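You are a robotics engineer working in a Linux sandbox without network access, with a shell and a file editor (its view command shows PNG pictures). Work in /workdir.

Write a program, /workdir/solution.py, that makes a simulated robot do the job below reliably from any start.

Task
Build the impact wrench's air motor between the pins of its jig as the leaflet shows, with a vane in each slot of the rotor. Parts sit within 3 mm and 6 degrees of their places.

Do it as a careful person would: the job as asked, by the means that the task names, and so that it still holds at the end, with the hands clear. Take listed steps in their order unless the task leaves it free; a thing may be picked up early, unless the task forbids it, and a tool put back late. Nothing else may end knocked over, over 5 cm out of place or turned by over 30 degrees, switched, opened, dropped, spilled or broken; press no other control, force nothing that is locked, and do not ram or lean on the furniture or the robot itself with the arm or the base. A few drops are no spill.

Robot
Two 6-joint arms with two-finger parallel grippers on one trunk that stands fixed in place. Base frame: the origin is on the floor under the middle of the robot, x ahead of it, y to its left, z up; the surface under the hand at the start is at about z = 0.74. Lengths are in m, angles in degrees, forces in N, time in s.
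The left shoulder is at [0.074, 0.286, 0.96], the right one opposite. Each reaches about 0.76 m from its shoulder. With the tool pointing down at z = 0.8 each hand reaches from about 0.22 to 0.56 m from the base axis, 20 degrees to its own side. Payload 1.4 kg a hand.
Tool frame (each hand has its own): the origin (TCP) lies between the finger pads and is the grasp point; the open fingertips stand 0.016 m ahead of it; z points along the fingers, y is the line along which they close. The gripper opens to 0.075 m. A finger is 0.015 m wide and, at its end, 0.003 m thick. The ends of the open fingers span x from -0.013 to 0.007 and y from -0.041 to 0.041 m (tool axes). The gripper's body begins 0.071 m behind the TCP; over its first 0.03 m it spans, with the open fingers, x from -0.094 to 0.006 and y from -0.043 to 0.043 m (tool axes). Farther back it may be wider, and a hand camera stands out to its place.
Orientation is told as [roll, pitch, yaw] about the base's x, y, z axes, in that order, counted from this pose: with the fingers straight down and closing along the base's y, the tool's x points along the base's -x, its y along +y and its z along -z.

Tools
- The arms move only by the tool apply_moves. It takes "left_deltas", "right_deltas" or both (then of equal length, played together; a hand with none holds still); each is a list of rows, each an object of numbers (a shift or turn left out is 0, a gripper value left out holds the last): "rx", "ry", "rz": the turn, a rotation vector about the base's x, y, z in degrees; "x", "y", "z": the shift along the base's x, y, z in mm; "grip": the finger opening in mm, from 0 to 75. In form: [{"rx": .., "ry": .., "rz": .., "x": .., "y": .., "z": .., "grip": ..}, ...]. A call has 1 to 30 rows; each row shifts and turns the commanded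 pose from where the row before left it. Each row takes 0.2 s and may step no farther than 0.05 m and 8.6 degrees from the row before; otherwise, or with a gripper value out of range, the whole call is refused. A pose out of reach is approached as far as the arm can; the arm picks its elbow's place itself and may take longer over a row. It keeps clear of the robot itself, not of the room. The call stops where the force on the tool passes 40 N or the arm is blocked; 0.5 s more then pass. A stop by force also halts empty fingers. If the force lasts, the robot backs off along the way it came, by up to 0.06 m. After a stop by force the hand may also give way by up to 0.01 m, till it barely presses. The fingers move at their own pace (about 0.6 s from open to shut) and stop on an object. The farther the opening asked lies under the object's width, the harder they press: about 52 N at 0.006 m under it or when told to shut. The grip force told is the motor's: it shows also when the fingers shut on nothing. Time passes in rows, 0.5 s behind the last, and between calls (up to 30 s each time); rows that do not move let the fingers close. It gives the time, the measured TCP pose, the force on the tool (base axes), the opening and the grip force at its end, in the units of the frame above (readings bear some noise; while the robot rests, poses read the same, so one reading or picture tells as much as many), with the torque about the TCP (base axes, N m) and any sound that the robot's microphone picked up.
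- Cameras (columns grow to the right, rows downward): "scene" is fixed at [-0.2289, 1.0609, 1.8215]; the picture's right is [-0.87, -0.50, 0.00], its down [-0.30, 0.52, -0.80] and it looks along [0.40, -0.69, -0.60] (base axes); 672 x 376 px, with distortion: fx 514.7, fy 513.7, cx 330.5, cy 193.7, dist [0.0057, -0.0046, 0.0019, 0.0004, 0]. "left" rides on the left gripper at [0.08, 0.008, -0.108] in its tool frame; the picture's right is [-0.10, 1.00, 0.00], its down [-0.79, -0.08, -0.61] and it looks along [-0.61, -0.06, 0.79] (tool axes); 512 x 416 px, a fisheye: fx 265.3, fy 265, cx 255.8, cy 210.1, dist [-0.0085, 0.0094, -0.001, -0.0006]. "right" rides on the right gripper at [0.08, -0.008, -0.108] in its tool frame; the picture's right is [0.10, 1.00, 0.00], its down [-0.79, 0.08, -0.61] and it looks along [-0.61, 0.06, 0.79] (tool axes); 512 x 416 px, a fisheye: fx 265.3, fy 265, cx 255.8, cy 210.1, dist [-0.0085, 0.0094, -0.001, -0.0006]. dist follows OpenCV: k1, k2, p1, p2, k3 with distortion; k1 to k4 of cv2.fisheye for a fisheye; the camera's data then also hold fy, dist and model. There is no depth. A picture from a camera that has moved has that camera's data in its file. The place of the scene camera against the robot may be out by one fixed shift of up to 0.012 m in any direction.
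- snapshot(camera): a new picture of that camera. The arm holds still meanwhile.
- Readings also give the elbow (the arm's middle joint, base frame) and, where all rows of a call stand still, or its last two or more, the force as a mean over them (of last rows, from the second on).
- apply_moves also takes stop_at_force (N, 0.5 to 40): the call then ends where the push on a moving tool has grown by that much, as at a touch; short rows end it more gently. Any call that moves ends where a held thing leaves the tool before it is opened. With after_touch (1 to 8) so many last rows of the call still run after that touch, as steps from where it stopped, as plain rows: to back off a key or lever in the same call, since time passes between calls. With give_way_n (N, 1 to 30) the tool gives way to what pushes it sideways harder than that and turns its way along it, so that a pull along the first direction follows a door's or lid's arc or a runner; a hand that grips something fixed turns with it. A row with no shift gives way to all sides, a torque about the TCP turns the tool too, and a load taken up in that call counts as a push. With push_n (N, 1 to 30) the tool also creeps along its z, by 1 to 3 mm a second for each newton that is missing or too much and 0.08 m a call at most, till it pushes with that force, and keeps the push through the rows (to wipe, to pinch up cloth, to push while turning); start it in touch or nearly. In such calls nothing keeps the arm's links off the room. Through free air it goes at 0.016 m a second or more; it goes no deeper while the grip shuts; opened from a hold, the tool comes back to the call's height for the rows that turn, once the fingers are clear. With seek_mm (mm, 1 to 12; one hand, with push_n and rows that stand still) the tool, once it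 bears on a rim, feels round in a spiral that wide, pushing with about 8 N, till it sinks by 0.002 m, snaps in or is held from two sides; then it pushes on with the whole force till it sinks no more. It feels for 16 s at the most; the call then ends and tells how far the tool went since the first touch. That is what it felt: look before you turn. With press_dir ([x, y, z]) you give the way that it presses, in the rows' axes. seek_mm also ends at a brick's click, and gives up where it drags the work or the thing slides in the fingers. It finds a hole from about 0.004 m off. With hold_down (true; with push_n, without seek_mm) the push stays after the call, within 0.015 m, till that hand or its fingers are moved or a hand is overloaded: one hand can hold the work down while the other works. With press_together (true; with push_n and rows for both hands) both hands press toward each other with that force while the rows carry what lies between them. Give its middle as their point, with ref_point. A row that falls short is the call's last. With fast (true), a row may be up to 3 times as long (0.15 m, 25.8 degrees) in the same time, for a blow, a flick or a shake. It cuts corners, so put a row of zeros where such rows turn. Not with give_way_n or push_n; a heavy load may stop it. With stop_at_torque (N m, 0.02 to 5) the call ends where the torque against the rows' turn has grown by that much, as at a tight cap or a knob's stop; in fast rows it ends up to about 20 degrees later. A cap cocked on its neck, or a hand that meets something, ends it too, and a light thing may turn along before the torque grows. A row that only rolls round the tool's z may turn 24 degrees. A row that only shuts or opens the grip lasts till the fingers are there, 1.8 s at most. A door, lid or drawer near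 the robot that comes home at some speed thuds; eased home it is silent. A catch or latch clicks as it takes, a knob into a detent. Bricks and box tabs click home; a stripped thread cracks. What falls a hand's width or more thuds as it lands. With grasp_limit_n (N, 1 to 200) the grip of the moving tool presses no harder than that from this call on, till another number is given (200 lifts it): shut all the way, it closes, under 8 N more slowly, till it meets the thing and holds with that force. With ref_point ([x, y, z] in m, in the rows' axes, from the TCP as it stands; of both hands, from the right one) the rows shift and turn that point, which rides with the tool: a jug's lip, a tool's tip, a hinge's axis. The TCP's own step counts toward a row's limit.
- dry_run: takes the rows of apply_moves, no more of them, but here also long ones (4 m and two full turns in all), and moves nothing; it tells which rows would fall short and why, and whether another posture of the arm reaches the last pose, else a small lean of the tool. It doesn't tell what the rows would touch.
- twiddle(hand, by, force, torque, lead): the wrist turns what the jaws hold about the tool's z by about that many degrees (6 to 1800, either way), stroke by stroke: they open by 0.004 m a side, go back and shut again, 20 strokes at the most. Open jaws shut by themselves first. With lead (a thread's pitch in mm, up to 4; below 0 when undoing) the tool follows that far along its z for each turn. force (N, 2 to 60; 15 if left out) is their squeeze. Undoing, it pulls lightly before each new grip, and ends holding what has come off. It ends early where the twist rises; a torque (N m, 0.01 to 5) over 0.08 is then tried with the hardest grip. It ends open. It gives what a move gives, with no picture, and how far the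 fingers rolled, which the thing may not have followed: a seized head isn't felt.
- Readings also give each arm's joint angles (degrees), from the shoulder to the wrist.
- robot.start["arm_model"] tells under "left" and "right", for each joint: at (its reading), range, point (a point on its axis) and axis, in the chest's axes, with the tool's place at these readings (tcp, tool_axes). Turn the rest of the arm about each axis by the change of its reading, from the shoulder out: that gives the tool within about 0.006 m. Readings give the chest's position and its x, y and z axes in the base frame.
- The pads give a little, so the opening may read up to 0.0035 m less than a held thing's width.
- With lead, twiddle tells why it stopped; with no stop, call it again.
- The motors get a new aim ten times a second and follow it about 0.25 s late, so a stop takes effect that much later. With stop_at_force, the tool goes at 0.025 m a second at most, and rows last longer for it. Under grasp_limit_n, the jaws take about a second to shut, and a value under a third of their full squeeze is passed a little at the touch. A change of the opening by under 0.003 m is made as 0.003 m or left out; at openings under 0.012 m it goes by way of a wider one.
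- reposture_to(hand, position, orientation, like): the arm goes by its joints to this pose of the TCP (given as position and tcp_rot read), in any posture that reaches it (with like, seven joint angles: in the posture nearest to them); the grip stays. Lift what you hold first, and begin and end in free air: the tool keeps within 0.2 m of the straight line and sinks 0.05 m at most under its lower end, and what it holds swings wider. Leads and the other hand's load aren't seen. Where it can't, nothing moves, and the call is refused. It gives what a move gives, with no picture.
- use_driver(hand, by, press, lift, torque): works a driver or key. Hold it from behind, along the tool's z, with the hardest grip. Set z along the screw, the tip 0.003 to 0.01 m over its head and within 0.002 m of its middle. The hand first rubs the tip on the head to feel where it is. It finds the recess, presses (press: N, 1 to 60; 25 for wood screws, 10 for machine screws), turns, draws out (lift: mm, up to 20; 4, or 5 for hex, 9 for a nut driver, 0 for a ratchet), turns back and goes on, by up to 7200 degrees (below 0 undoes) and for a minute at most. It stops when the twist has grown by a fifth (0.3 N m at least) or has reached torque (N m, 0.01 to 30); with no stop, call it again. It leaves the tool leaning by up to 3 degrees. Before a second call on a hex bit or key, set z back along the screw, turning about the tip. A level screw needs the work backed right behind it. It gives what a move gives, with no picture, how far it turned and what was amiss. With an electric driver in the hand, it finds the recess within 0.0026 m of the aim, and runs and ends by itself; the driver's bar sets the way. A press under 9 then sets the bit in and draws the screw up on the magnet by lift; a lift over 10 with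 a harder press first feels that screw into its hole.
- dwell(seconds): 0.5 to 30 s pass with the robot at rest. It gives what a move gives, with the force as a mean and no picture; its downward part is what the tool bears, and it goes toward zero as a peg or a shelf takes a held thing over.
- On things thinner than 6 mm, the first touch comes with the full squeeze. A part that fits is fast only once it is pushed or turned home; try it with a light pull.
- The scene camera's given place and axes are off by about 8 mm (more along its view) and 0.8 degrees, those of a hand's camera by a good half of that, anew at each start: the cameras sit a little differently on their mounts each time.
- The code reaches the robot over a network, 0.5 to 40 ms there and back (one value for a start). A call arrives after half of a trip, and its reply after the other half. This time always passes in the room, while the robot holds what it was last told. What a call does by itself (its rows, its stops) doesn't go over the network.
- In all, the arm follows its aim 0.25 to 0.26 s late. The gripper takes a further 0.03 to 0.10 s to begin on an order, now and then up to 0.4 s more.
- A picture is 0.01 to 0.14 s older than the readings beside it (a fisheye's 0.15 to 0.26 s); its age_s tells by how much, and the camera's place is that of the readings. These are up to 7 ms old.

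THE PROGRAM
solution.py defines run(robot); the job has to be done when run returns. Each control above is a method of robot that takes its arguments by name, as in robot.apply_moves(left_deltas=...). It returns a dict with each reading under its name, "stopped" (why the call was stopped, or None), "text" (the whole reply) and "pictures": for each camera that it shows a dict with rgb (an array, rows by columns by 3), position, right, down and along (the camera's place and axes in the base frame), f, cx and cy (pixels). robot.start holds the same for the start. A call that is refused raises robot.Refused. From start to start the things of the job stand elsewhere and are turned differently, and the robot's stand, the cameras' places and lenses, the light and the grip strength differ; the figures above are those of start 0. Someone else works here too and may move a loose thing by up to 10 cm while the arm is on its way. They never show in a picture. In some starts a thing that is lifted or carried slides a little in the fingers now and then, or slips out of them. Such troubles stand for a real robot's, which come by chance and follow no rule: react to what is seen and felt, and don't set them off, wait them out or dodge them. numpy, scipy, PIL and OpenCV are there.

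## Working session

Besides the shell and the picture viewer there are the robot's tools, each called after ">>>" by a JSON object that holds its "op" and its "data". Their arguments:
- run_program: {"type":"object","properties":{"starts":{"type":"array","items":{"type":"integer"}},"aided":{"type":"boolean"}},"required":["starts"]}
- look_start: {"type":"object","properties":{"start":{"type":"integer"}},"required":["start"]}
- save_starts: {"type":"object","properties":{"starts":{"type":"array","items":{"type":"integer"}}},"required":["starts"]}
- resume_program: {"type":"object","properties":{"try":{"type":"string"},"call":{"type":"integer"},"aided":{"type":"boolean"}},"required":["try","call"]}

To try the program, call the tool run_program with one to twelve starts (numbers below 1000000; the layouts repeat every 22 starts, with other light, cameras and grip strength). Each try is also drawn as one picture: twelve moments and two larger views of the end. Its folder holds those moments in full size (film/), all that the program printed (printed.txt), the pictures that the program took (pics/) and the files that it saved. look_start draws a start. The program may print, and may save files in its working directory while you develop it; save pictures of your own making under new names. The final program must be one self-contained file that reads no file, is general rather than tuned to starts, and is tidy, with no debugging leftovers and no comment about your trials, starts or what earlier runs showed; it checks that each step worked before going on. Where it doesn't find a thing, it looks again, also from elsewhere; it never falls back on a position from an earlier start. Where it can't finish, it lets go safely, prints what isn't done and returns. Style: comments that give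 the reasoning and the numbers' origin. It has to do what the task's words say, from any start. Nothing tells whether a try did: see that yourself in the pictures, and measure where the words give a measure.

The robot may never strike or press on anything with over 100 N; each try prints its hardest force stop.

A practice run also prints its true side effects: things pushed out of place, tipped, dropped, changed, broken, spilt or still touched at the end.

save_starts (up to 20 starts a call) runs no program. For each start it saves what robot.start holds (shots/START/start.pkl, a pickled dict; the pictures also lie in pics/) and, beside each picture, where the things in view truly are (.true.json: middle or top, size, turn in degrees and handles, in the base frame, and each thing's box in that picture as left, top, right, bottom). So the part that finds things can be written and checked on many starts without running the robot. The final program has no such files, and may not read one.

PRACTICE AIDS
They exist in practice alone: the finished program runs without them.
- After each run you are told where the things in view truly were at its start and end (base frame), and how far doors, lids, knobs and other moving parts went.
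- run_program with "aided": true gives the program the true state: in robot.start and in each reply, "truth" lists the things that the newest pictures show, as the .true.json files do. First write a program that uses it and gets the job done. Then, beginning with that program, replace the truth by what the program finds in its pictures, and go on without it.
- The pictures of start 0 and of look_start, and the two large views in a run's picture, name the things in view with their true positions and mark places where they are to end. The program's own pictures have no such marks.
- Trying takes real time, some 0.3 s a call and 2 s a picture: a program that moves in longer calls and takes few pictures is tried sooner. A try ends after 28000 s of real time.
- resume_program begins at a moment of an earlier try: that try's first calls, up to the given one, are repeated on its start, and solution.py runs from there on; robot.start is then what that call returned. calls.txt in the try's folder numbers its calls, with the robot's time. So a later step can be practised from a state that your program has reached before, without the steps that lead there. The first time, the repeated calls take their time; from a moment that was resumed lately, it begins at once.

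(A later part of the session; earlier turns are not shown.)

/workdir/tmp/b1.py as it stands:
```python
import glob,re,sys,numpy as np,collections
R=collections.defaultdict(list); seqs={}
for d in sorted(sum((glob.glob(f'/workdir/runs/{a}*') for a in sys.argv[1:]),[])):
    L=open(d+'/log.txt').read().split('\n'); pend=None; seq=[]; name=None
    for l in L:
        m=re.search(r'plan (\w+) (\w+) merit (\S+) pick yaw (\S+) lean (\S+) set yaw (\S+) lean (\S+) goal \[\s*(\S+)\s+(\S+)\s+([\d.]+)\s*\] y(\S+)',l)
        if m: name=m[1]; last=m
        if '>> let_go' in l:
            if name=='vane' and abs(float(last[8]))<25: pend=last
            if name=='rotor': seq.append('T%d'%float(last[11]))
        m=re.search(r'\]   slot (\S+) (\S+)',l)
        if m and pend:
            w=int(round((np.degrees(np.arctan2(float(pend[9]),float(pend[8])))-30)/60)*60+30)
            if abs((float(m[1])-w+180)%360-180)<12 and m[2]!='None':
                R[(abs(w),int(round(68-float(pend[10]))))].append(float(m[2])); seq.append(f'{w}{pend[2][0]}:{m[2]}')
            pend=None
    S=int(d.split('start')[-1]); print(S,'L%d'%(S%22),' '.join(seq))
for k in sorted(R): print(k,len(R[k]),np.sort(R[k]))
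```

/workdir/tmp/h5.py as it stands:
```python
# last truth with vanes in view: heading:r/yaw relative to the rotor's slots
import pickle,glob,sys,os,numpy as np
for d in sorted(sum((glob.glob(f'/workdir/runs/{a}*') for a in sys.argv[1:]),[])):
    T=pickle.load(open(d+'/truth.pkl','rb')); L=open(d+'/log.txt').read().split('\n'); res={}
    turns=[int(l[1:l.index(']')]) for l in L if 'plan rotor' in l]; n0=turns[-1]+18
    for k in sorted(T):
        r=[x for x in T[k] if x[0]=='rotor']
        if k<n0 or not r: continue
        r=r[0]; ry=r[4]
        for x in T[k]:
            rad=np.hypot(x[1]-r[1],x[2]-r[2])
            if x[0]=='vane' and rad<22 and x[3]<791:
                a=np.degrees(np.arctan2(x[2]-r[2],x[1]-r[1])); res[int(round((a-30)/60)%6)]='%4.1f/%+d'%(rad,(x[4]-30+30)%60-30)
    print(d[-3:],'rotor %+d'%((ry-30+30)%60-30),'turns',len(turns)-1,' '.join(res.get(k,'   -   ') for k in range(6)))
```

>>> {"op": "run_program", "data": {"starts": [433,434,435,436,437,438,439,440], "aided": true}}

```text
start 433: the program ran to its end; ended at 613 s after 445 calls; force stops 0; side effects: none; picture: runs/057_start433/film.png
truly, at the start (base frame, m): black end plate middle [0.414, 0.136, 0.746], turned -109.0 degrees; motor cylinder middle [0.537, 0.15, 0.76], turned 120.0 degrees; slotted rotor middle [0.508, -0.125, 0.783], turned -79.0 degrees; bronze end plate middle [0.401, 0.016, 0.746], turned 14.0 degrees; fibre vane middle [0.392, -0.112, 0.764], turned -79.0 degrees; fibre vane middle [0.436, -0.103, 0.764], turned -79.0 degrees; fibre vane middle [0.399, -0.146, 0.764], turned -79.0 degrees; fibre vane middle [0.443, -0.137, 0.764], turned -79.0 degrees; fibre vane middle [0.406, -0.181, 0.764], turned -79.0 degrees; fibre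 vane middle [0.45, -0.172, 0.764], turned -79.0 degrees; chisel grease pot middle [0.346, -0.337, 0.76], turned -90.0 degrees; vane rack middle [0.461, -0.134, 0.749], turned -79.0 degrees; spare motor brush middle [0.421, -0.377, 0.754], turned -90.0 degrees; care kit tray middle [0.181, -0.432, 0.752], turned -90.0 degrees; red pot lid middle [0.348, -0.427, 0.745], turned 90.0 degrees; steel planet gear middle [0.366, 0.354, 0.746], turned -90.0 degrees
truly, at the end (base frame, m): black end plate middle [0.501, 0.005, 0.762], turned -90.0 degrees; motor cylinder middle [0.501, 0.005, 0.788], turned -91.0 degrees; slotted rotor middle [0.501, 0.005, 0.793], turned -30.0 degrees; bronze end plate middle [0.501, 0.005, 0.814], turned -91.0 degrees; chisel grease pot middle [0.346, -0.337, 0.76], turned -90.0 degrees; care kit tray middle [0.181, -0.432, 0.752], turned -90.0 degrees; small oil bottle middle [0.346, -0.507, 0.783], turned -90.0 degrees; red pot lid middle [0.348, -0.427, 0.745], turned 90.0 degrees; spare motor brush middle [0.421, -0.377, 0.754], turned -90.0 degrees; spare motor brush middle [0.421, -0.437, 0.754], turned -90.0 degrees; shaft rack middle [0.546, 0.42, 0.753], turned -90.0 degrees; vane rack middle [0.46, -0.134, 0.749], turned -79.0 degrees
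445 the air motor is built

start 434: the program ran to its end; ended at 585 s after 422 calls; force stops 0; side effects: none; picture: runs/057_start434/film.png
truly, at the start (base frame, m): black end plate middle [0.372, 0.136, 0.746], turned 120.0 degrees; motor cylinder middle [0.47, 0.339, 0.76], turned 137.0 degrees; slotted rotor middle [0.46, -0.115, 0.783], turned -95.0 degrees; bronze end plate middle [0.47, 0.222, 0.746], turned -31.0 degrees; fibre vane middle [0.353, -0.071, 0.764], turned -95.0 degrees; fibre vane middle [0.397, -0.075, 0.764], turned -95.0 degrees; fibre vane middle [0.35, -0.106, 0.764], turned -95.0 degrees; fibre vane middle [0.395, -0.11, 0.764], turned -95.0 degrees; fibre vane middle [0.347, -0.141, 0.764], turned -95.0 degrees; fibre vane middle [0.392, -0.144, 0.764], turned -95.0 degrees; chisel grease pot middle [0.346, -0.287, 0.76], turned -90.0 degrees; vane rack middle [0.413, -0.111, 0.749], turned -95.0 degrees; spare motor brush middle [0.421, -0.327, 0.754], turned -90.0 degrees; care kit tray middle [0.181, -0.382, 0.752], turned -90.0 degrees; red pot lid middle [0.348, -0.377, 0.745], turned 90.0 degrees; spare motor brush middle [0.421, -0.387, 0.754], turned -90.0 degrees
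truly, at the end (base frame, m): black end plate middle [0.501, 0.055, 0.762], turned 90.0 degrees; motor cylinder middle [0.501, 0.055, 0.788], turned -90.0 degrees; slotted rotor middle [0.501, 0.055, 0.793], turned -89.0 degrees; bronze end plate middle [0.501, 0.055, 0.814], turned -90.0 degrees; small oil bottle middle [0.346, -0.457, 0.783], turned -90.0 degrees; red pot lid middle [0.348, -0.377, 0.745], turned 90.0 degrees; care kit tray middle [0.181, -0.382, 0.752], turned -90.0 degrees; chisel grease pot middle [0.346, -0.287, 0.76], turned -90.0 degrees; spare motor brush middle [0.421, -0.387, 0.754], turned -90.0 degrees; spare motor brush middle [0.421, -0.327, 0.754], turned -90.0 degrees; bronze planet gear middle [0.421, 0.607, 0.745], turned -90.0 degrees; motor pinion middle [0.546, 0.398, 0.772], turned -90.0 degrees; black planet carrier middle [0.546, 0.462, 0.773], turned -90.0 degrees; shaft rack middle [0.546, 0.47, 0.753], turned -90.0 degrees; output carrier middle [0.546, 0.538, 0.774], turned -90.0 degrees; vane rack middle [0.412, -0.109, 0.749], turned -94.0 degrees
422 the air motor is built

start 435: the program ran to its end; ended at 724 s after 510 calls; force stops 0; side effects: none; picture: runs/057_start435/film.png
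truly, at the start (base frame, m): black end plate middle [0.447, 0.164, 0.746], turned -135.0 degrees; motor cylinder middle [0.458, 0.265, 0.76], turned 7.0 degrees; slotted rotor middle [0.583, -0.098, 0.762], turned -102.0 degrees; bronze end plate middle [0.393, 0.047, 0.746], turned -54.0 degrees; fibre vane middle [0.391, -0.06, 0.764], turned -94.0 degrees; fibre vane middle [0.436, -0.063, 0.764], turned -94.0 degrees; fibre vane middle [0.389, -0.094, 0.764], turned -94.0 degrees; fibre vane middle [0.434, -0.098, 0.764], turned -94.0 degrees; fibre vane middle [0.386, -0.129, 0.764], turned -94.0 degrees; fibre vane middle [0.431, -0.133, 0.764], turned -94.0 degrees; chisel grease pot middle [0.346, -0.287, 0.76], turned -90.0 degrees; vane rack middle [0.452, -0.099, 0.749], turned -94.0 degrees; spare motor brush middle [0.421, -0.327, 0.754], turned -90.0 degrees; care kit tray middle [0.181, -0.382, 0.752], turned -90.0 degrees; red pot lid middle [0.348, -0.377, 0.745], turned 90.0 degrees; spare motor brush middle [0.421, -0.387, 0.754], turned -90.0 degrees
truly, at the end (base frame, m): black end plate middle [0.501, 0.055, 0.762], turned -90.0 degrees; motor cylinder middle [0.501, 0.055, 0.788], turned -90.0 degrees; slotted rotor middle [0.501, 0.055, 0.793], turned 149.0 degrees; bronze end plate middle [0.501, 0.055, 0.814], turned -90.0 degrees; small oil bottle middle [0.346, -0.457, 0.783], turned -90.0 degrees; red pot lid middle [0.348, -0.377, 0.745], turned 90.0 degrees; care kit tray middle [0.181, -0.382, 0.752], turned -90.0 degrees; steel planet gear middle [0.366, 0.404, 0.746], turned -90.0 degrees; chisel grease pot middle [0.346, -0.287, 0.76], turned -90.0 degrees; steel planet gear middle [0.366, 0.456, 0.746], turned -90.0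 degrees; spare motor brush middle [0.421, -0.387, 0.754], turned -90.0 degrees; spare motor brush middle [0.421, -0.327, 0.754], turned -90.0 degrees; small ball bearing middle [0.421, 0.455, 0.744], turned -90.0 degrees; bronze planet gear middle [0.421, 0.503, 0.745], turned -90.0 degrees; knurled nut middle [0.476, 0.49, 0.749], turned 90.0 degrees; motor pinion middle [0.546, 0.398, 0.772], turned -90.0 degrees
510 the air motor is built

start 436: the program ran to its end; ended at 693 s after 468 calls; force stops 0; side effects: none; picture: runs/057_start436/film.png
truly, at the start (base frame, m): black end plate middle [0.384, 0.111, 0.746], turned 101.0 degrees; motor cylinder middle [0.493, 0.127, 0.76], turned -112.0 degrees; slotted rotor middle [0.548, -0.147, 0.758], turned -123.0 degrees; bronze end plate middle [0.391, 0.025, 0.746], turned -100.0 degrees; fibre vane middle [0.371, -0.062, 0.764], turned -110.0 degrees; fibre vane middle [0.414, -0.078, 0.764], turned -110.0 degrees; fibre vane middle [0.359, -0.095, 0.764], turned -110.0 degrees; fibre vane middle [0.402, -0.111, 0.764], turned -110.0 degrees; fibre vane middle [0.347, -0.128, 0.764], turned -110.0 degrees; fibre vane middle [0.39, -0.143, 0.764], turned -110.0 degrees; vane rack middle [0.419, -0.117, 0.749], turned -110.0 degrees; chisel grease pot middle [0.346, -0.337, 0.76], turned -90.0 degrees; steel planet gear middle [0.366, 0.354, 0.746], turned -90.0 degrees; spare motor brush middle [0.421, -0.377, 0.754], turned -90.0 degrees; care kit tray middle [0.181, -0.432, 0.752], turned -90.0 degrees; red pot lid middle [0.348, -0.427, 0.745], turned 90.0 degrees
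truly, at the end (base frame, m): black end plate middle [0.501, 0.005, 0.762], turned 90.0 degrees; motor cylinder middle [0.501, 0.005, 0.788], turned -90.0 degrees; slotted rotor middle [0.501, 0.005, 0.793], turned 150.0 degrees; bronze end plate middle [0.501, 0.005, 0.814], turned -90.0 degrees; fibre vane middle [0.49, 0.011, 0.788], turned -30.0 degrees; fibre vane middle [0.491, -0.001, 0.788], turned 31.0 degrees; fibre vane middle [0.501, 0.017, 0.788], turned -90.0 degrees; fibre vane middle [0.501, -0.008, 0.788], turned -90.0 degrees; chisel grease pot middle [0.346, -0.337, 0.76], turned -90.0 degrees; care kit tray middle [0.181, -0.432, 0.752], turned -90.0 degrees; small oil bottle middle [0.346, -0.507, 0.783], turned -90.0 degrees; red pot lid middle [0.348, -0.427, 0.745], turned 90.0 degrees; spare motor brush middle [0.421, -0.377, 0.754], turned -90.0 degrees; spare motor brush middle [0.421, -0.437, 0.754], turned -90.0 degrees; black planet carrier middle [0.546, 0.412, 0.773], turned -90.0 degrees; motor pinion middle [0.546, 0.348, 0.772], turned -90.0 degrees
468 the air motor is built

start 437: the program ran to its end; ended at 645 s after 451 calls; force stops 0; side effects: none; picture: runs/057_start437/film.png
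truly, at the start (base frame, m): black end plate middle [0.366, 0.193, 0.746], turned 17.0 degrees; motor cylinder middle [0.416, -0.024, 0.76], turned -48.0 degrees; slotted rotor middle [0.525, -0.161, 0.783], turned -99.0 degrees; bronze end plate middle [0.54, 0.211, 0.746], turned -121.0 degrees; fibre vane middle [0.422, -0.108, 0.764], turned -99.0 degrees; fibre vane middle [0.466, -0.116, 0.764], turned -99.0 degrees; fibre vane middle [0.416, -0.143, 0.764], turned -99.0 degrees; fibre vane middle [0.46, -0.15, 0.764], turned -99.0 degrees; fibre vane middle [0.41, -0.177, 0.764], turned -99.0 degrees; fibre vane middle [0.454, -0.185, 0.764], turned -99.0 degrees; chisel grease pot middle [0.346, -0.337, 0.76], turned -90.0 degrees; spare motor brush middle [0.421, -0.377, 0.754], turned -90.0 degrees; vane rack middle [0.478, -0.153, 0.749], turned -99.0 degrees; red pot lid middle [0.348, -0.428, 0.745], turned 90.0 degrees; care kit tray middle [0.181, -0.432, 0.752], turned -90.0 degrees; spare motor brush middle [0.421, -0.437, 0.754], turned -90.0 degrees
truly, at the end (base frame, m): black end plate middle [0.501, 0.005, 0.762], turned -90.0 degrees; motor cylinder middle [0.501, 0.005, 0.788], turned -90.0 degrees; slotted rotor middle [0.501, 0.005, 0.793], turned -90.0 degrees; bronze end plate middle [0.501, 0.005, 0.814], turned -90.0 degrees; chisel grease pot middle [0.346, -0.337, 0.76], turned -90.0 degrees; care kit tray middle [0.181, -0.432, 0.752], turned -90.0 degrees; red pot lid middle [0.348, -0.428, 0.745], turned 90.0 degrees; small oil bottle middle [0.346, -0.507, 0.783], turned -90.0 degrees; steel planet gear middle [0.366, 0.406, 0.746], turned -90.0 degrees; steel planet gear middle [0.366, 0.354, 0.746], turned -90.0 degrees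; steel planet gear middle [0.366, 0.458, 0.746], turned -90.0 degrees; spare motor brush middle [0.421, -0.377, 0.754], turned -90.0 degrees; spare motor brush middle [0.421, -0.437, 0.754], turned -90.0 degrees; steel planet gear middle [0.366, 0.51, 0.746], turned -90.0 degrees; small ball bearing middle [0.421, 0.405, 0.744], turned -90.0 degrees; bronze planet gear middle [0.421, 0.453, 0.745], turned -90.0 degrees
451 the air motor is built

start 438: the program ran to its end; ended at 771 s after 540 calls; force stops 0; side effects: none; picture: runs/057_start438/film.png
truly, at the start (base frame, m): black end plate middle [0.48, 0.155, 0.746], turned -97.0 degrees; motor cylinder middle [0.415, 0.032, 0.76], turned -165.0 degrees; slotted rotor middle [0.59, -0.088, 0.783], turned -81.0 degrees; bronze end plate middle [0.536, 0.315, 0.746], turned 126.0 degrees; fibre vane middle [0.475, -0.071, 0.764], turned -81.0 degrees; fibre vane middle [0.519, -0.064, 0.764], turned -81.0 degrees; fibre vane middle [0.48, -0.106, 0.764], turned -81.0 degrees; fibre vane middle [0.525, -0.098, 0.764], turned -81.0 degrees; fibre vane middle [0.486, -0.14, 0.764], turned -81.0 degrees; fibre vane middle [0.53, -0.133, 0.764], turned -81.0 degrees; chisel grease pot middle [0.396, -0.287, 0.76], turned -90.0 degrees; care kit tray middle [0.231, -0.382, 0.752], turned -90.0 degrees; spare motor brush middle [0.471, -0.327, 0.754], turned -90.0 degrees; vane rack middle [0.542, -0.096, 0.749], turned -81.0 degrees; red pot lid middle [0.398, -0.377, 0.745], turned 90.0 degrees; steel planet gear middle [0.416, 0.404, 0.746], turned -90.0 degrees
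truly, at the end (base frame, m): black end plate middle [0.551, 0.056, 0.762], turned -89.0 degrees; motor cylinder middle [0.551, 0.055, 0.788], turned -90.0 degrees; slotted rotor middle [0.551, 0.055, 0.793], turned -31.0 degrees; bronze end plate middle [0.551, 0.055, 0.814], turned 89.0 degrees; care kit tray middle [0.231, -0.382, 0.752], turned -90.0 degrees; small oil bottle middle [0.396, -0.457, 0.783], turned -90.0 degrees; red pot lid middle [0.398, -0.377, 0.745], turned 90.0 degrees; chisel grease pot middle [0.396, -0.287, 0.76], turned -90.0 degrees; spare motor brush middle [0.471, -0.387, 0.754], turned -90.0 degrees; spare motor brush middle [0.471, -0.327, 0.754], turned -90.0 degrees; motor pinion middle [0.596, 0.398, 0.772], turned -90.0 degrees; black planet carrier middle [0.596, 0.462, 0.773], turned -90.0 degrees; shaft rack middle [0.596, 0.47, 0.753], turned -90.0 degrees
540 the air motor is built

start 439: the program ran to its end; ended at 631 s after 453 calls; force stops 0; side effects: none; picture: runs/057_start439/film.png
truly, at the start (base frame, m): black end plate middle [0.427, 0.081, 0.746], turned -134.0 degrees; motor cylinder middle [0.569, 0.199, 0.76], turned -135.0 degrees; slotted rotor middle [0.558, -0.085, 0.783], turned -88.0 degrees; bronze end plate middle [0.462, 0.295, 0.746], turned -117.0 degrees; fibre vane middle [0.446, -0.054, 0.764], turned -88.0 degrees; fibre vane middle [0.491, -0.052, 0.764], turned -88.0 degrees; fibre vane middle [0.448, -0.089, 0.764], turned -88.0 degrees; fibre vane middle [0.492, -0.087, 0.764], turned -88.0 degrees; fibre vane middle [0.449, -0.124, 0.764], turned -88.0 degrees; fibre vane middle [0.494, -0.122, 0.764], turned -88.0 degrees; chisel grease pot middle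 [0.396, -0.287, 0.76], turned -90.0 degrees; care kit tray middle [0.231, -0.382, 0.752], turned -90.0 degrees; vane rack middle [0.51, -0.087, 0.749], turned -88.0 degrees; red pot lid middle [0.398, -0.377, 0.745], turned 90.0 degrees; spare motor brush middle [0.471, -0.327, 0.754], turned -90.0 degrees; spare motor brush middle [0.471, -0.387, 0.754], turned -90.0 degrees
truly, at the end (base frame, m): black end plate middle [0.551, 0.055, 0.762], turned -90.0 degrees; motor cylinder middle [0.551, 0.055, 0.788], turned -90.0 degrees; slotted rotor middle [0.551, 0.055, 0.793], turned -89.0 degrees; bronze end plate middle [0.551, 0.055, 0.814], turned -90.0 degrees; care kit tray middle [0.231, -0.382, 0.752], turned -90.0 degrees; small oil bottle middle [0.396, -0.457, 0.783], turned -90.0 degrees; red pot lid middle [0.398, -0.377, 0.745], turned 90.0 degrees; steel planet gear middle [0.416, 0.404, 0.746], turned -90.0 degrees; chisel grease pot middle [0.396, -0.287, 0.76], turned -90.0 degrees; steel planet gear middle [0.416, 0.456, 0.746], turned -90.0 degrees; steel planet gear middle [0.416, 0.508, 0.746], turned -90.0 degrees; spare motor brush middle [0.471, -0.387, 0.754], turned -90.0 degrees; spare motor brush middle [0.471, -0.327, 0.754], turned -90.0 degrees; small ball bearing middle [0.471, 0.455, 0.744], turned -90.0 degrees; bronze planet gear middle [0.471, 0.503, 0.745], turned -90.0 degrees; bronze planet gear middle [0.471, 0.555, 0.745], turned -90.0 degrees
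453 the air motor is built

start 440: the program ran to its end; ended at 611 s after 428 calls; force stops 0; side effects: none; picture: runs/057_start440/film.png
truly, at the start (base frame, m): black end plate middle [0.399, 0.132, 0.746], turned -38.0 degrees; motor cylinder middle [0.384, -0.029, 0.76], turned -17.0 degrees; slotted rotor middle [0.511, -0.147, 0.783], turned -91.0 degrees; bronze end plate middle [0.528, 0.141, 0.746], turned -145.0 degrees; fibre vane middle [0.401, -0.111, 0.764], turned -91.0 degrees; fibre vane middle [0.446, -0.111, 0.764], turned -91.0 degrees; fibre vane middle [0.4, -0.146, 0.764], turned -91.0 degrees; fibre vane middle [0.445, -0.146, 0.764], turned -91.0 degrees; fibre vane middle [0.4, -0.181, 0.764], turned -91.0 degrees; fibre vane middle [0.445, -0.181, 0.764], turned -91.0 degrees; chisel grease pot middle [0.346, -0.337, 0.76], turned -90.0 degrees; vane rack middle [0.463, -0.146, 0.749], turned -91.0 degrees; spare motor brush middle [0.421, -0.377, 0.754], turned -90.0 degrees; care kit tray middle [0.181, -0.432, 0.752], turned -90.0 degrees; red pot lid middle [0.348, -0.427, 0.745], turned 90.0 degrees; spare motor brush middle [0.421, -0.437, 0.754], turned -90.0 degrees
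truly, at the end (base frame, m): black end plate middle [0.501, 0.005, 0.762], turned -90.0 degrees; motor cylinder middle [0.501, 0.005, 0.788], turned -90.0 degrees; slotted rotor middle [0.501, 0.005, 0.793], turned -90.0 degrees; bronze end plate middle [0.501, 0.005, 0.814], turned -90.0 degrees; chisel grease pot middle [0.346, -0.337, 0.76], turned -90.0 degrees; care kit tray middle [0.181, -0.432, 0.752], turned -90.0 degrees; red pot lid middle [0.348, -0.427, 0.745], turned 90.0 degrees; small oil bottle middle [0.346, -0.507, 0.783], turned -90.0 degrees; steel planet gear middle [0.366, 0.406, 0.746], turned -90.0 degrees; steel planet gear middle [0.366, 0.354, 0.746], turned -90.0 degrees; spare motor brush middle [0.421, -0.377, 0.754], turned -90.0 degrees; spare motor brush middle [0.421, -0.437, 0.754], turned -90.0 degrees; small ball bearing middle [0.421, 0.405, 0.744], turned -90.0 degrees; bronze planet gear middle [0.421, 0.453, 0.745], turned -90.0 degrees; knurled nut middle [0.476, 0.44, 0.749], turned 90.0 degrees; black planet carrier middle [0.546, 0.412, 0.773], turned -90.0 degrees
428 the air motor is built
```

```bash
cd /workdir && rm -rf tmp/src_056 && cp -r src tmp/src_056 && python tmp/h5.py 057; python tmp/b1.py 057 | head -8; python dev/stat.py 057 | head -60
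```

```text
433 rotor +0 turns 0 11.7/+1 13.0/+0 12.5/+1 11.7/+0 14.0/+3 12.5/+0
434 rotor +1 turns 0 12.5/+0 12.0/+1 13.4/+0 13.0/+1 12.0/+1 12.5/-1
435 rotor -1 turns 3 12.5/-1 14.0/-1 11.7/+0 12.5/-1 12.0/-1 13.0/-1
436 rotor +0 turns 2 12.5/+0 12.0/+0 12.5/+0 11.7/+1 13.0/+0 12.5/+0
437 rotor +0 turns 0 12.5/-1 12.0/+0 11.7/-1 11.7/-1 12.0/+0 12.5/+0
438 rotor -1 turns 4 13.9/-1 13.0/+0 13.0/-1 11.2/+0 13.0/-1 13.9/-2
439 rotor +1 turns 1 13.9/+1 12.0/+1 12.5/+1 13.0/-1 13.0/+1 12.5/+1
440 rotor +0 turns 0 12.5/+0 14.0/+0 11.7/-1 12.5/-1 12.0/-1 12.5/+0
433 L15 T30 30r:-0.2 -30l:-0.1 90l:1.1 -90r:1.4 150l:1.8 -150l:1.2
434 L16 T30 30l:-0.0 -30l:0.3 90l:0.2 -90r:-0.1 150l:1.8 -150l:1.3
435 L17 T-94 T90 30l:0.1 -30l:-0.4 90l:1.7 -90r:0.8 150l:0.6 -150l:1.3 T90 T90
436 L18 T98 T-30 30r:-0.4 -30l:-0.5 90l:0.8 -90r:1.2 150l:1.0 -150l:1.3
437 L19 T30 30r:-0.4 -30r:0.3 90l:0.3 -90r:-0.0 150l:0.8 -150r:1.3
438 L20 T30 -30l:2.1 T-30 -30l:0.2 T-90 30l:3.7 T-30 30r:-0.1 -150l:1.3 T30 -150l:0.6
439 L21 T30 -30l:-0.3 150l:1.0 T-30 30l:1.4 -30l:0.2 150l:1.5 -150l:1.3
440 L0 T30 30r:-0.1 -30r:0.1 90l:1.8 -90r:0.1 150l:1.7 -150l:1.7
433 L15 lag 5 cpu 93 high@[] lowsee 
    77:cylinder slid1 [2 0 5 0 -2 0] | 445:the air motor is built
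434 L16 lag 3 cpu 90 high@[] lowsee 
    422:the air motor is built
435 L17 lag 4 cpu 109 high@[357, 407] lowsee 136:0.49 139:0.49
    153:rotor slid [-3 0 5 0 -1 0] | 510:the air motor is built
436 L18 lag 4 cpu 114 high@[100, 426] lowsee 109:0.37 115:0.46 118:0.46 203:0.48 209:0.42 212:0.47 215:0.49 219:0.48
    280:vane gripscore 0.31/54 | 455:bronze gripscore 0.39/228 | 468:the air motor is built
437 L19 lag 4 cpu 88 high@[382, 444] lowsee 
    252:vane gripscore 0.34/53 | 451:the air motor is built
438 L20 lag 5 cpu 91 high@[407, 411, 421, 480, 490] lowsee 143:0.48 146:0.48 149:0.49 206:0.43 209:0.42 212:0.43 256:0.45 273:0.48 276:0.48 384:0.49 390:0.49 451:0.47 454:0.49 457:0.48 463:0.49
    217:vane gripscore 0.22/60 | 281:vane gripscore 0.36/58 | 540:the air motor is built
439 L21 lag 6 cpu 75 high@[] lowsee 
    453:the air motor is built
440 L0 lag 5 cpu 93 high@[378] lowsee 
    428:the air motor is built
```

View /workdir/runs/057_start436/film.png

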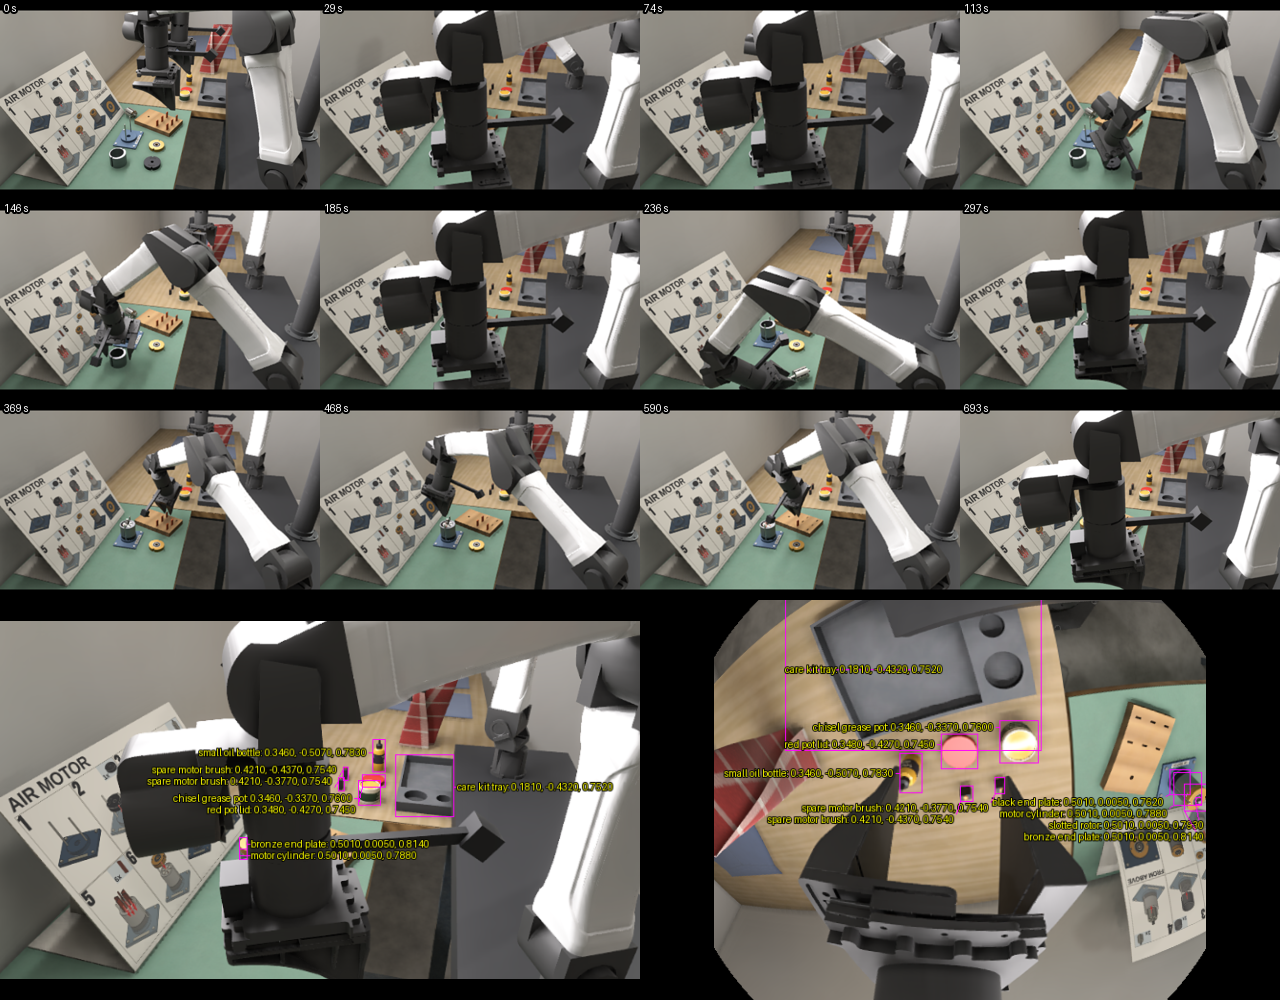

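```bash
cd /workdir && cat src/70_bench.py
```

```text
# ---------------------------------------------------------------- what the robot knows of the bench

ON_BLACK = Jig.SEAT + 12
ON_CYLINDER = ON_BLACK + Cylinder.HEIGHT


class Thing:
    """`pose` is where it was last seen, in the room. While a hand holds it, `grip` is its pose in the tool frame.
    `seat` is a part's place in the jig or a vane's in the rack; while it sits there, that is its `holder`."""

    def __init__(self, shape, seat=None, holder=None):
        self.shape, self.seat, self.holder = shape, seat, holder
        self.pose = self.grip = self.last = None
        self.missed = False  # whether it was not in its holder at the last look

    def lose(self, where=None):
        """Its place is no longer known; the last one tells where to look first."""
        self.last, self.pose, self.grip = where or self.pose or self.last, None, None


def play_in_grip(thing):
    """The covariance of a held thing's pose in the tool frame. The pads centre it and square it;
    it may slide along them, swing about the line between them, and a round thing may roll."""
    if isinstance(thing.shape, Vane):  # one from the rack is seen edge on, and only its sliding lengthwise can be told
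        slide, swing = (0.1, 0.1) if thing.pose.tilt < 10 else (1, 2)
        return covariance([slide, 0.4, slide, 0.5, swing, 0.3]) + along(3 * thing.grip.R[:, 2], np.zeros(3))
    return covariance([3, 0.4, 3, 0.5, 4, 0.5]) + along(np.zeros(3), 4 * thing.grip.R[:, 2])


class Bench:
    # Where each arm looks over the table from: the distance from its waist, the heading toward
    # the robot's middle, the height and the lean. The leaflet stays clear of the hand at that height.
    LOOKOUTS = [(320, 10, 240, 0), (440, 8, 230, 10), (450, 33, 220, 10), (370, 38, 230, 3)]
    OTHERWISE = [(0, 0), (25, 6), (15, -7)]  # each new survey looks from a little elsewhere: nearer, and aside

    def __init__(self, robot):
        self.robot, self.calibration = robot, Calibration()
        self.arms = [Arm(robot, side, self.calibration) for side in ("left", "right")]
        self.jig, self.leaflet, self.rack = Thing(Jig()), Thing(Leaflet()), Thing(Rack())
        self.black, self.cylinder = Thing(BlackPlate(), EZ * Jig.SEAT), Thing(Cylinder(), EZ * ON_BLACK)
        self.rotor, self.bronze = Thing(Rotor(), EZ * ON_BLACK), Thing(BronzePlate(), EZ * ON_CYLINDER)
        self.vanes = [Thing(Vane(), slot, self.rack) for slot in Rack.SLOTS]  # those not yet in the rotor
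        self.overview, self.table, self.surveys = [], None, 0

    @property
    def things(self):
        return [self.jig, self.leaflet, self.rack, self.bronze, self.black, self.cylinder, self.rotor] + self.vanes

    def known(self, *but):
        """The (shape, pose) of the things that stand at known places."""
        return [(thing.shape, thing.pose) for thing in self.things
                if thing.pose and not thing.grip and thing not in but]

    def travel(self, arm, pose):
        for other in self.arms:
            if other is not arm:
                other.park()
        arm.travel(pose)

    def picture(self, arm):
        arm.take_readings(self.robot.dwell(seconds=0.5))  # a picture is up to 0.26 s old
        return self.robot.snapshot(camera=arm.side)["pictures"][arm.side]

    def look(self, arm, load_free=True):
        """Takes a picture. That shows where the tool truly is, if the jig is in it, and how a held thing
        sits in the hand, if that hangs free of other things' edges."""
        view = View(self.picture(arm))
        expected = self.calibration.true(arm, arm.reading)
        tool, carried = arm.correction @ expected, [(Hand(arm.opening), Pose())]
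        if arm.held and load_free:
            view.place(Pose(), arm.mount, carried)
            self.measure_grip(view, arm.held, [(shape, tool.inv() @ pose) for shape, pose in self.known()])
        if arm.held:
            carried.append((arm.held.shape, arm.held.grip))
        view.place(tool, arm.mount, carried)
        # From afar, the jig tells a small step less well than the joints do.
        if arm.travelled or np.hypot(*tool.p[:2]) < 60:
            self.sight_jig(view, arm, arm.reading, carried, 8 if arm.travelled else 4)
        arm.correction = view.tool @ expected.inv()
        arm.slack = view.tool.minus(self.calibration.true(arm, arm.aim))
        arm.travelled = False
        return view

    def sight_jig(self, view, arm, reading, carried, error):
        """Corrects a view's pose, which may be off by `error` mm, by the jig in it, or else by the seated cylinder."""
        spread = [error, error, error, error / 5, error / 5, error / 5]
        for anchor in [self.jig] + [self.cylinder] * (self.cylinder.holder is self.jig):
            pose, radius = anchor.pose, pixels_for(view, anchor.pose.p, 1.5 * error)
            found = search(view, anchor.shape, [pose], spread, self.known(anchor), radius)
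            view.anchored = found.score > SEEN and found.count > 100
            if view.anchored:
                if arm.travelled and anchor is self.jig:
                    self.calibration.learn(arm, reading, found)
                view.place(pose @ found.pose.inv() @ view.tool, arm.mount, carried)
                return

    def measure_grip(self, view, thing, others):
        spread = play_in_grip(thing)
        found = fit(view, thing.shape, thing.grip, spread, others)
        if found.score < CLEARLY and thing.shape.SYMMETRY:
            swung = [Pose(EZ * PAD, turn(EY * angle)) @ Pose(-EZ * PAD) @ thing.grip for angle in range(-40, 41, 10)]
            anew = locate(view, thing.shape, swung, spread, others, 24, within=15)
            if anew.score * min(anew.count, found.count) > (found.score + 0.08) * found.count:
                found = anew
        if found.score > SEEN:
            thing.grip = found.pose

    def see(self, view, thing, error=5.0, within=15.0):
        """Finds a thing anew within `error` mm and `within` degrees of its last place; tells whether it was there."""
        if thing is self.jig:
            return view.anchored
        if thing.holder is self.jig:
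            return self.see_seated(view, thing, within)
        if thing.holder is self.rack:  # a vane alone is too small and too like its neighbours
            return self.see(view, self.rack, error) and self.see_racked(view, thing)
        racked = [vane for vane in self.vanes if vane.holder is thing]
        shape, pose = Rack([vane.seat for vane in racked]) if racked else thing.shape, thing.pose
        spread = [error, error, error / 2, 1, 1, 4]
        if pose.tilt > 10:
            # One picture doesn't tell how far off a fallen thing is, nor how it slopes along the line of sight.
            sight, shape = unit(pose @ (EZ * shape.HEIGHT / 2) - view.pose.p), fallen(shape)
            spread = covariance([error] * 3 + [0.1] * 3) - along(0.9999 * error * sight, np.zeros(3))
            spread += sum(along(np.zeros(3), 5 * axis) for axis in ([sight, pose.R[:, 2]] if shape.SYMMETRY else [EZ]))
        others, radius = self.known(thing, *racked), pixels_for(view, pose.p, 1.5 * error)
        found = locate(view, shape, [pose], spread, others, radius, within)
        if shape.SYMMETRY:  # the outline alone may slip where a face mirrors the dark hand
            found = best([found, search(view, shape, [pose], spread, others, radius, keep=4)])
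        if found.score < STILL_THERE or found.count < 30:
            return found.count < 30 and thing in self.vanes  # the rack's edge is enough to hide one that lies
        self.note(thing, found.pose)
        return True

    def note(self, thing, pose):
        thing.pose = pose
        for vane in self.vanes:
            if vane.holder is thing:
                vane.pose = pose @ Pose(vane.seat)

    def see_seated(self, view, thing, within=180):
        """Tells whether a part is at its place in the jig."""
        pose = upright(thing.seat, thing.pose.yaw if thing.pose else 0)
        spread, others = [1, 1, 0.4, 0.2, 0.2, 4], self.known(thing)
        # In the stack, rims lie close to each other, and a search by the outline may slip to a neighbour's.
        found = best([fit(view, thing.shape, pose, spread, others),
                      locate(view, thing.shape, [pose], spread, others, pixels_for(view, pose.p, 4.5), within)])
        if found.score < SEEN or found.count < 30 or np.linalg.norm(found.pose.p - thing.seat) > 2.5:
            return False
        thing.pose, thing.holder = found.pose, self.jig
        return True

    def see_racked(self, view, vane):
        """Tells whether a vane may be in its slot of the rack. Seen edge on, it only shows its place sideways."""
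        pose, spread = vane.pose, [1, 1, 0.7, 0.5, 0.5, 1]
        found = search(view, vane.shape, [pose], spread, self.known(vane), pixels_for(view, pose.p, 3))
        if found.score > STILL_THERE:
            vane.pose = pose @ Pose(EY * (pose.inv() @ found.pose.p))
        there = found.score > 0.15 or found.count < 30  # most empty slots score less
        if vane.missed and not there:  # the second time running: it is to be looked for elsewhere
            vane.holder = None
            vane.lose()
        vane.missed = not there
        return there

    def survey(self):
        """Looks over the table with both hands, and learns the arms' errors from the jig in these pictures."""
        shots, (back, aside) = [], self.OTHERWISE[self.surveys % len(self.OTHERWISE)]
        self.surveys += 1
        for arm in self.arms:
            for distance, inward, height, lean in self.LOOKOUTS:
                yaw = -(inward + aside) * arm.outward
                place = arm.chain.points[0] * [1, 1, 0] + (distance - back) * level(yaw) + EZ * (TABLE + height)
                self.travel(arm, self.calibration.true(arm, arm.within_reach(Pose(place, attitude(yaw, lean)))))
                if arm.opening < OPEN - 2:
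                    arm.fingers(OPEN)
                shots.append((arm, self.picture(arm), arm.reading))
            if arm.mount is arm.told_mount:
                found = best(measure_mount(picture, arm.told_mount) for _, picture, _ in shots[-2:])
                if found.score < CLEARLY:
                    raise Trouble(f"the {arm.side} camera doesn't show its fingers")
                arm.mount = found.pose
        carried = [(Hand(OPEN), Pose())]
        views = [(View(picture), arm, reading) for arm, picture, reading in shots]
        place = lambda view, arm, reading: view.place(self.calibration.true(arm, reading), arm.mount, carried)
        if not self.jig.pose:
            for shot in views:
                place(*shot)
            found = best(find_jig(view) for view, _, _ in views[1:3] + views[5:7])
            if found.score < SEEN:
                raise Trouble("the jig is not to be found")
            self.calibration.base = upright(found.pose.p * [1, 1, 0], found.pose.yaw).inv() @ self.calibration.base
            self.jig.pose = Pose()
        for shot in sorted(views, key=lambda shot: np.linalg.norm(self.calibration.true(*shot[1:]).p)):
            place(*shot)
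            self.sight_jig(*shot, carried, 25)
        for shot in views:
            place(*shot)
        self.overview = [view for view, _, _ in views]
        self.table = Plan(self.overview, *WORK_AREA, 10, [], not_table)
        loose = [thing for thing in self.things[2:] if thing.holder is not self.jig]
        for thing in loose:
            thing.lose()
        for thing in [self.leaflet] * (not self.leaflet.pose) + loose:
            if thing not in self.vanes and not self.find(thing):  # the vanes are found with their rack
                raise Trouble(f"the {thing.shape.NAME} is not to be found")

    def find(self, thing):
        """Looks for a thing in the overview and, where that leaves a doubt, from close up."""
        finder, known, last = FINDERS[type(thing.shape)], self.known(thing), thing.last
        spots, found = likely_spots(self.overview, thing.shape, known), Fit(Pose())
        if thing is self.rack and last:
            spots.insert(0, last)
        if thing is self.rotor:  # likeliest in its rack, or near where it last was
            hole = self.rack.pose @ Pose(np.r_[Rack.HOLE, Rack.HEIGHT])
            spots = [hole] + sorted(spots, key=lambda spot: np.linalg.norm((spot.p - (last or hole).p)[:2]))[:4]
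        for spot in spots:
            middle = spot.p + EZ * 15
            clear = [view for view in self.overview
                     if view.shows(view.pixels(middle), 20) and not hidden(middle[None], view.pose.p, view.hand, 5)[0]]
            clear.sort(key=lambda view: np.linalg.norm(view.pose.p - middle))
            found = best([found] + [finder(view, thing.shape, spot, known) for view in clear[:3]])
            if found.score > CLEARLY:
                break
        if found.score < CLEARLY and thing is not self.leaflet:
            found = self.find_close_up(thing, spots[thing is self.rotor:], found)
        if found.score < SEEN:
            return False
        # With few vanes left the rack's ends look alike, but nobody turns it round.
        reversed_ = thing is self.rack and last and abs(wrap(found.pose.yaw - last.yaw)) > 90
        self.note(thing, found.pose @ upright((0, 0, 0), 180) if reversed_ else found.pose)
        return True

    def find_close_up(self, thing, spots, guess):
        """Goes from place to place, also to the jig and the rack: a part that has fallen on these leaves no blob."""
        finder, known = FINDERS[type(thing.shape)], self.known(thing)
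        places = [[guess.pose]] * bool(guess.score > SEEN) + [[spot] for spot in spots]
        if thing is not self.rack:
            on_rack = [self.rack.pose @ Pose((x, y, 0)) for y in (55, 5, -45) for x in (-23, 23)]
            places += [[Pose()], on_rack] if thing is self.rotor else [[Pose()]]
        if thing.last:
            no_blob = lambda place: all(place[0] is not spot for spot in spots)
            places.sort(key=lambda place: np.linalg.norm((place[0].p - thing.last.p)[:2]) + 60 * no_blob(place))
        for place in places:
            middle = np.mean([spot.p for spot in place], axis=0)
            views = [self.inspect(middle)]
            found = finder(views[0], thing.shape, place[0], known)
            found.score *= rests(thing.shape, found.pose, known)
            if found.score < CLEARLY and thing is not self.rack:
                for _ in range(2):
                    views.append(self.inspect(middle, views))
                found = best(find_fallen(views, thing.shape, spot, known) for spot in place)
            if found.score > SEEN:
                return found
        return Fit(Pose())

    def find_vane(self, vane, spots):
        """One that has fallen, and may lie at one of these places."""
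        for spot in spots:
            with suppress(Trouble):
                views = []
                for _ in range(3):
                    views.append(self.inspect(spot.p, views))
                found = find_fallen_vane(views, vane.shape, spot, self.known(vane))
                if found.score > SEEN:
                    vane.pose, slot = found.pose, self.rack.pose @ Pose(vane.seat)
                    if found.pose.tilt < 10 and np.linalg.norm(found.pose.p - slot.p) < 8:  # it has dropped back
                        vane.pose, vane.holder = slot, self.rack
                    return
        raise Trouble("a vane is not to be found")

    def free_spots(self, radius, near, count):
        """Places on the table with nothing within `radius`, well apart, the nearest to a point first."""
        steps = np.arange(-radius, radius + 1, Plan.CELL)
        points = self.table.points * [1, 1, 0]
        taken = ~self.table.seen | (self.table.marked > 0.5)
        disc = np.hypot(*np.meshgrid(steps, steps)) <= radius
        free = cv2.filter2D(np.float32(taken), -1, np.float32(disc)) < 8  # a few marked cells are only grain
        for shape, pose in self.known():
            free &= shape.gap(pose.inv() @ (points + EZ * 3)) > radius
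        points, spots = points[free], []
        while len(points) and len(spots) < count:
            spots.append(points[np.linalg.norm(points - near, axis=1).argmin()])
            points = points[np.linalg.norm(points - spots[-1], axis=1) > 45]
        return spots

    def inspect(self, point, before=()):
        """A view of a place on the table from as near as is safe, and from another side than those before."""
        grids = np.meshgrid(range(-100, 101, 10), range(0, 51, 10), (0, 40, 110), (-40, 0, 40))
        yaws, leans, back, aside = (grid.ravel() for grid in grids)
        R = attitude(yaws, leans)
        above = point * [1, 1, 0] + EZ * (OVER_ALL + 18)
        p = above + back[:, None] * (attitude(yaws, 0) @ EX) + aside[:, None] * R[..., 1]
        sights = heading((point - p - R @ self.arms[0].mount.p).T)
        angles = [np.abs(wrap(sights - heading(point - view.pose.p))) for view in before]
        apart = np.min(angles + [np.full(len(p), 60)], axis=0)
        merits = np.array([self.ease(arm, p, R, [OPEN], [0], self.known()) for arm in self.arms])
        merits += 0.7 * apart - 0.2 * leans - 0.1 * np.abs(yaws) - 0.15 * back - 0.2 * np.abs(aside)
        if merits.max() == -np.inf:
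            raise Trouble("a place on the table is out of reach")
        side, choice = np.unravel_index(merits.argmax(), merits.shape)
        self.travel(self.arms[side], Pose(p[choice], R[choice]))
        return self.look(self.arms[side])

    def ease(self, arm, p, R, openings, lifts, obstacles):
        """How well each of many tool poses suits: -inf if a joint or something around forbids it.
        The joints must also allow the poses that lie higher by `lifts`."""
        room = np.min([arm.chain.room(self.calibration.joints(arm, p + EZ * lift, R)) for lift in lifts], axis=0)
        ease, usable = np.full(len(p), -np.inf), np.flatnonzero(room > 3)
        hands = [Hand(opening, whole=True) for opening in openings]
        for first in range(0, len(usable), 200):  # a few at a time, to spare memory
            some = usable[first:first + 200]
            leeways = [self.leeway(hand, p[some], R[some], obstacles) for hand in hands]
            ease[some] = np.minimum(room[some], 15) + np.min(leeways, axis=0)
        for pose in arm.failed_at:
            ease -= 25 * (np.linalg.norm(p - pose.p, axis=1) < 50) * (np.linalg.norm(turn_of(R @ pose.R.T), axis=1) < 8)
        return ease

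    def leeway(self, hand, p, R, obstacles):
        """Rates how clear of everything a hand is at each of these poses."""
        points = hand.points @ R.transpose(0, 2, 1) + p[:, None]
        gap = (points[..., 2] * np.where(hand.points[:, 2] > 0, 3, 1)).min(1)  # the tips may come close to the table
        around = np.vstack([pose @ shape.points for shape, pose in obstacles])
        around = around[np.linalg.norm(around[:, None] - p[None, ::7], axis=2).min(1) < 200]
        gap = np.minimum(gap, hand.gap((around - p[:, None]) @ R).min(1, initial=np.inf))
        for shape, pose in obstacles:
            gap = np.minimum(gap, shape.gap(pose.inv() @ points).min(1) - (3 if isinstance(shape, Leaflet) else 0))
        # Other things on the bench are not modelled: the hand's bulk should keep above them.
        bulk = points[:, hand.points[:, 2] < -30]
        risk = (self.table.at(self.table.marked, bulk) * np.clip(55 - bulk[..., 2], 0, 20)).max(1)
        return np.where(gap > 1, 3 * np.minimum(gap, 5) - 0.5 * risk, -np.inf)
```

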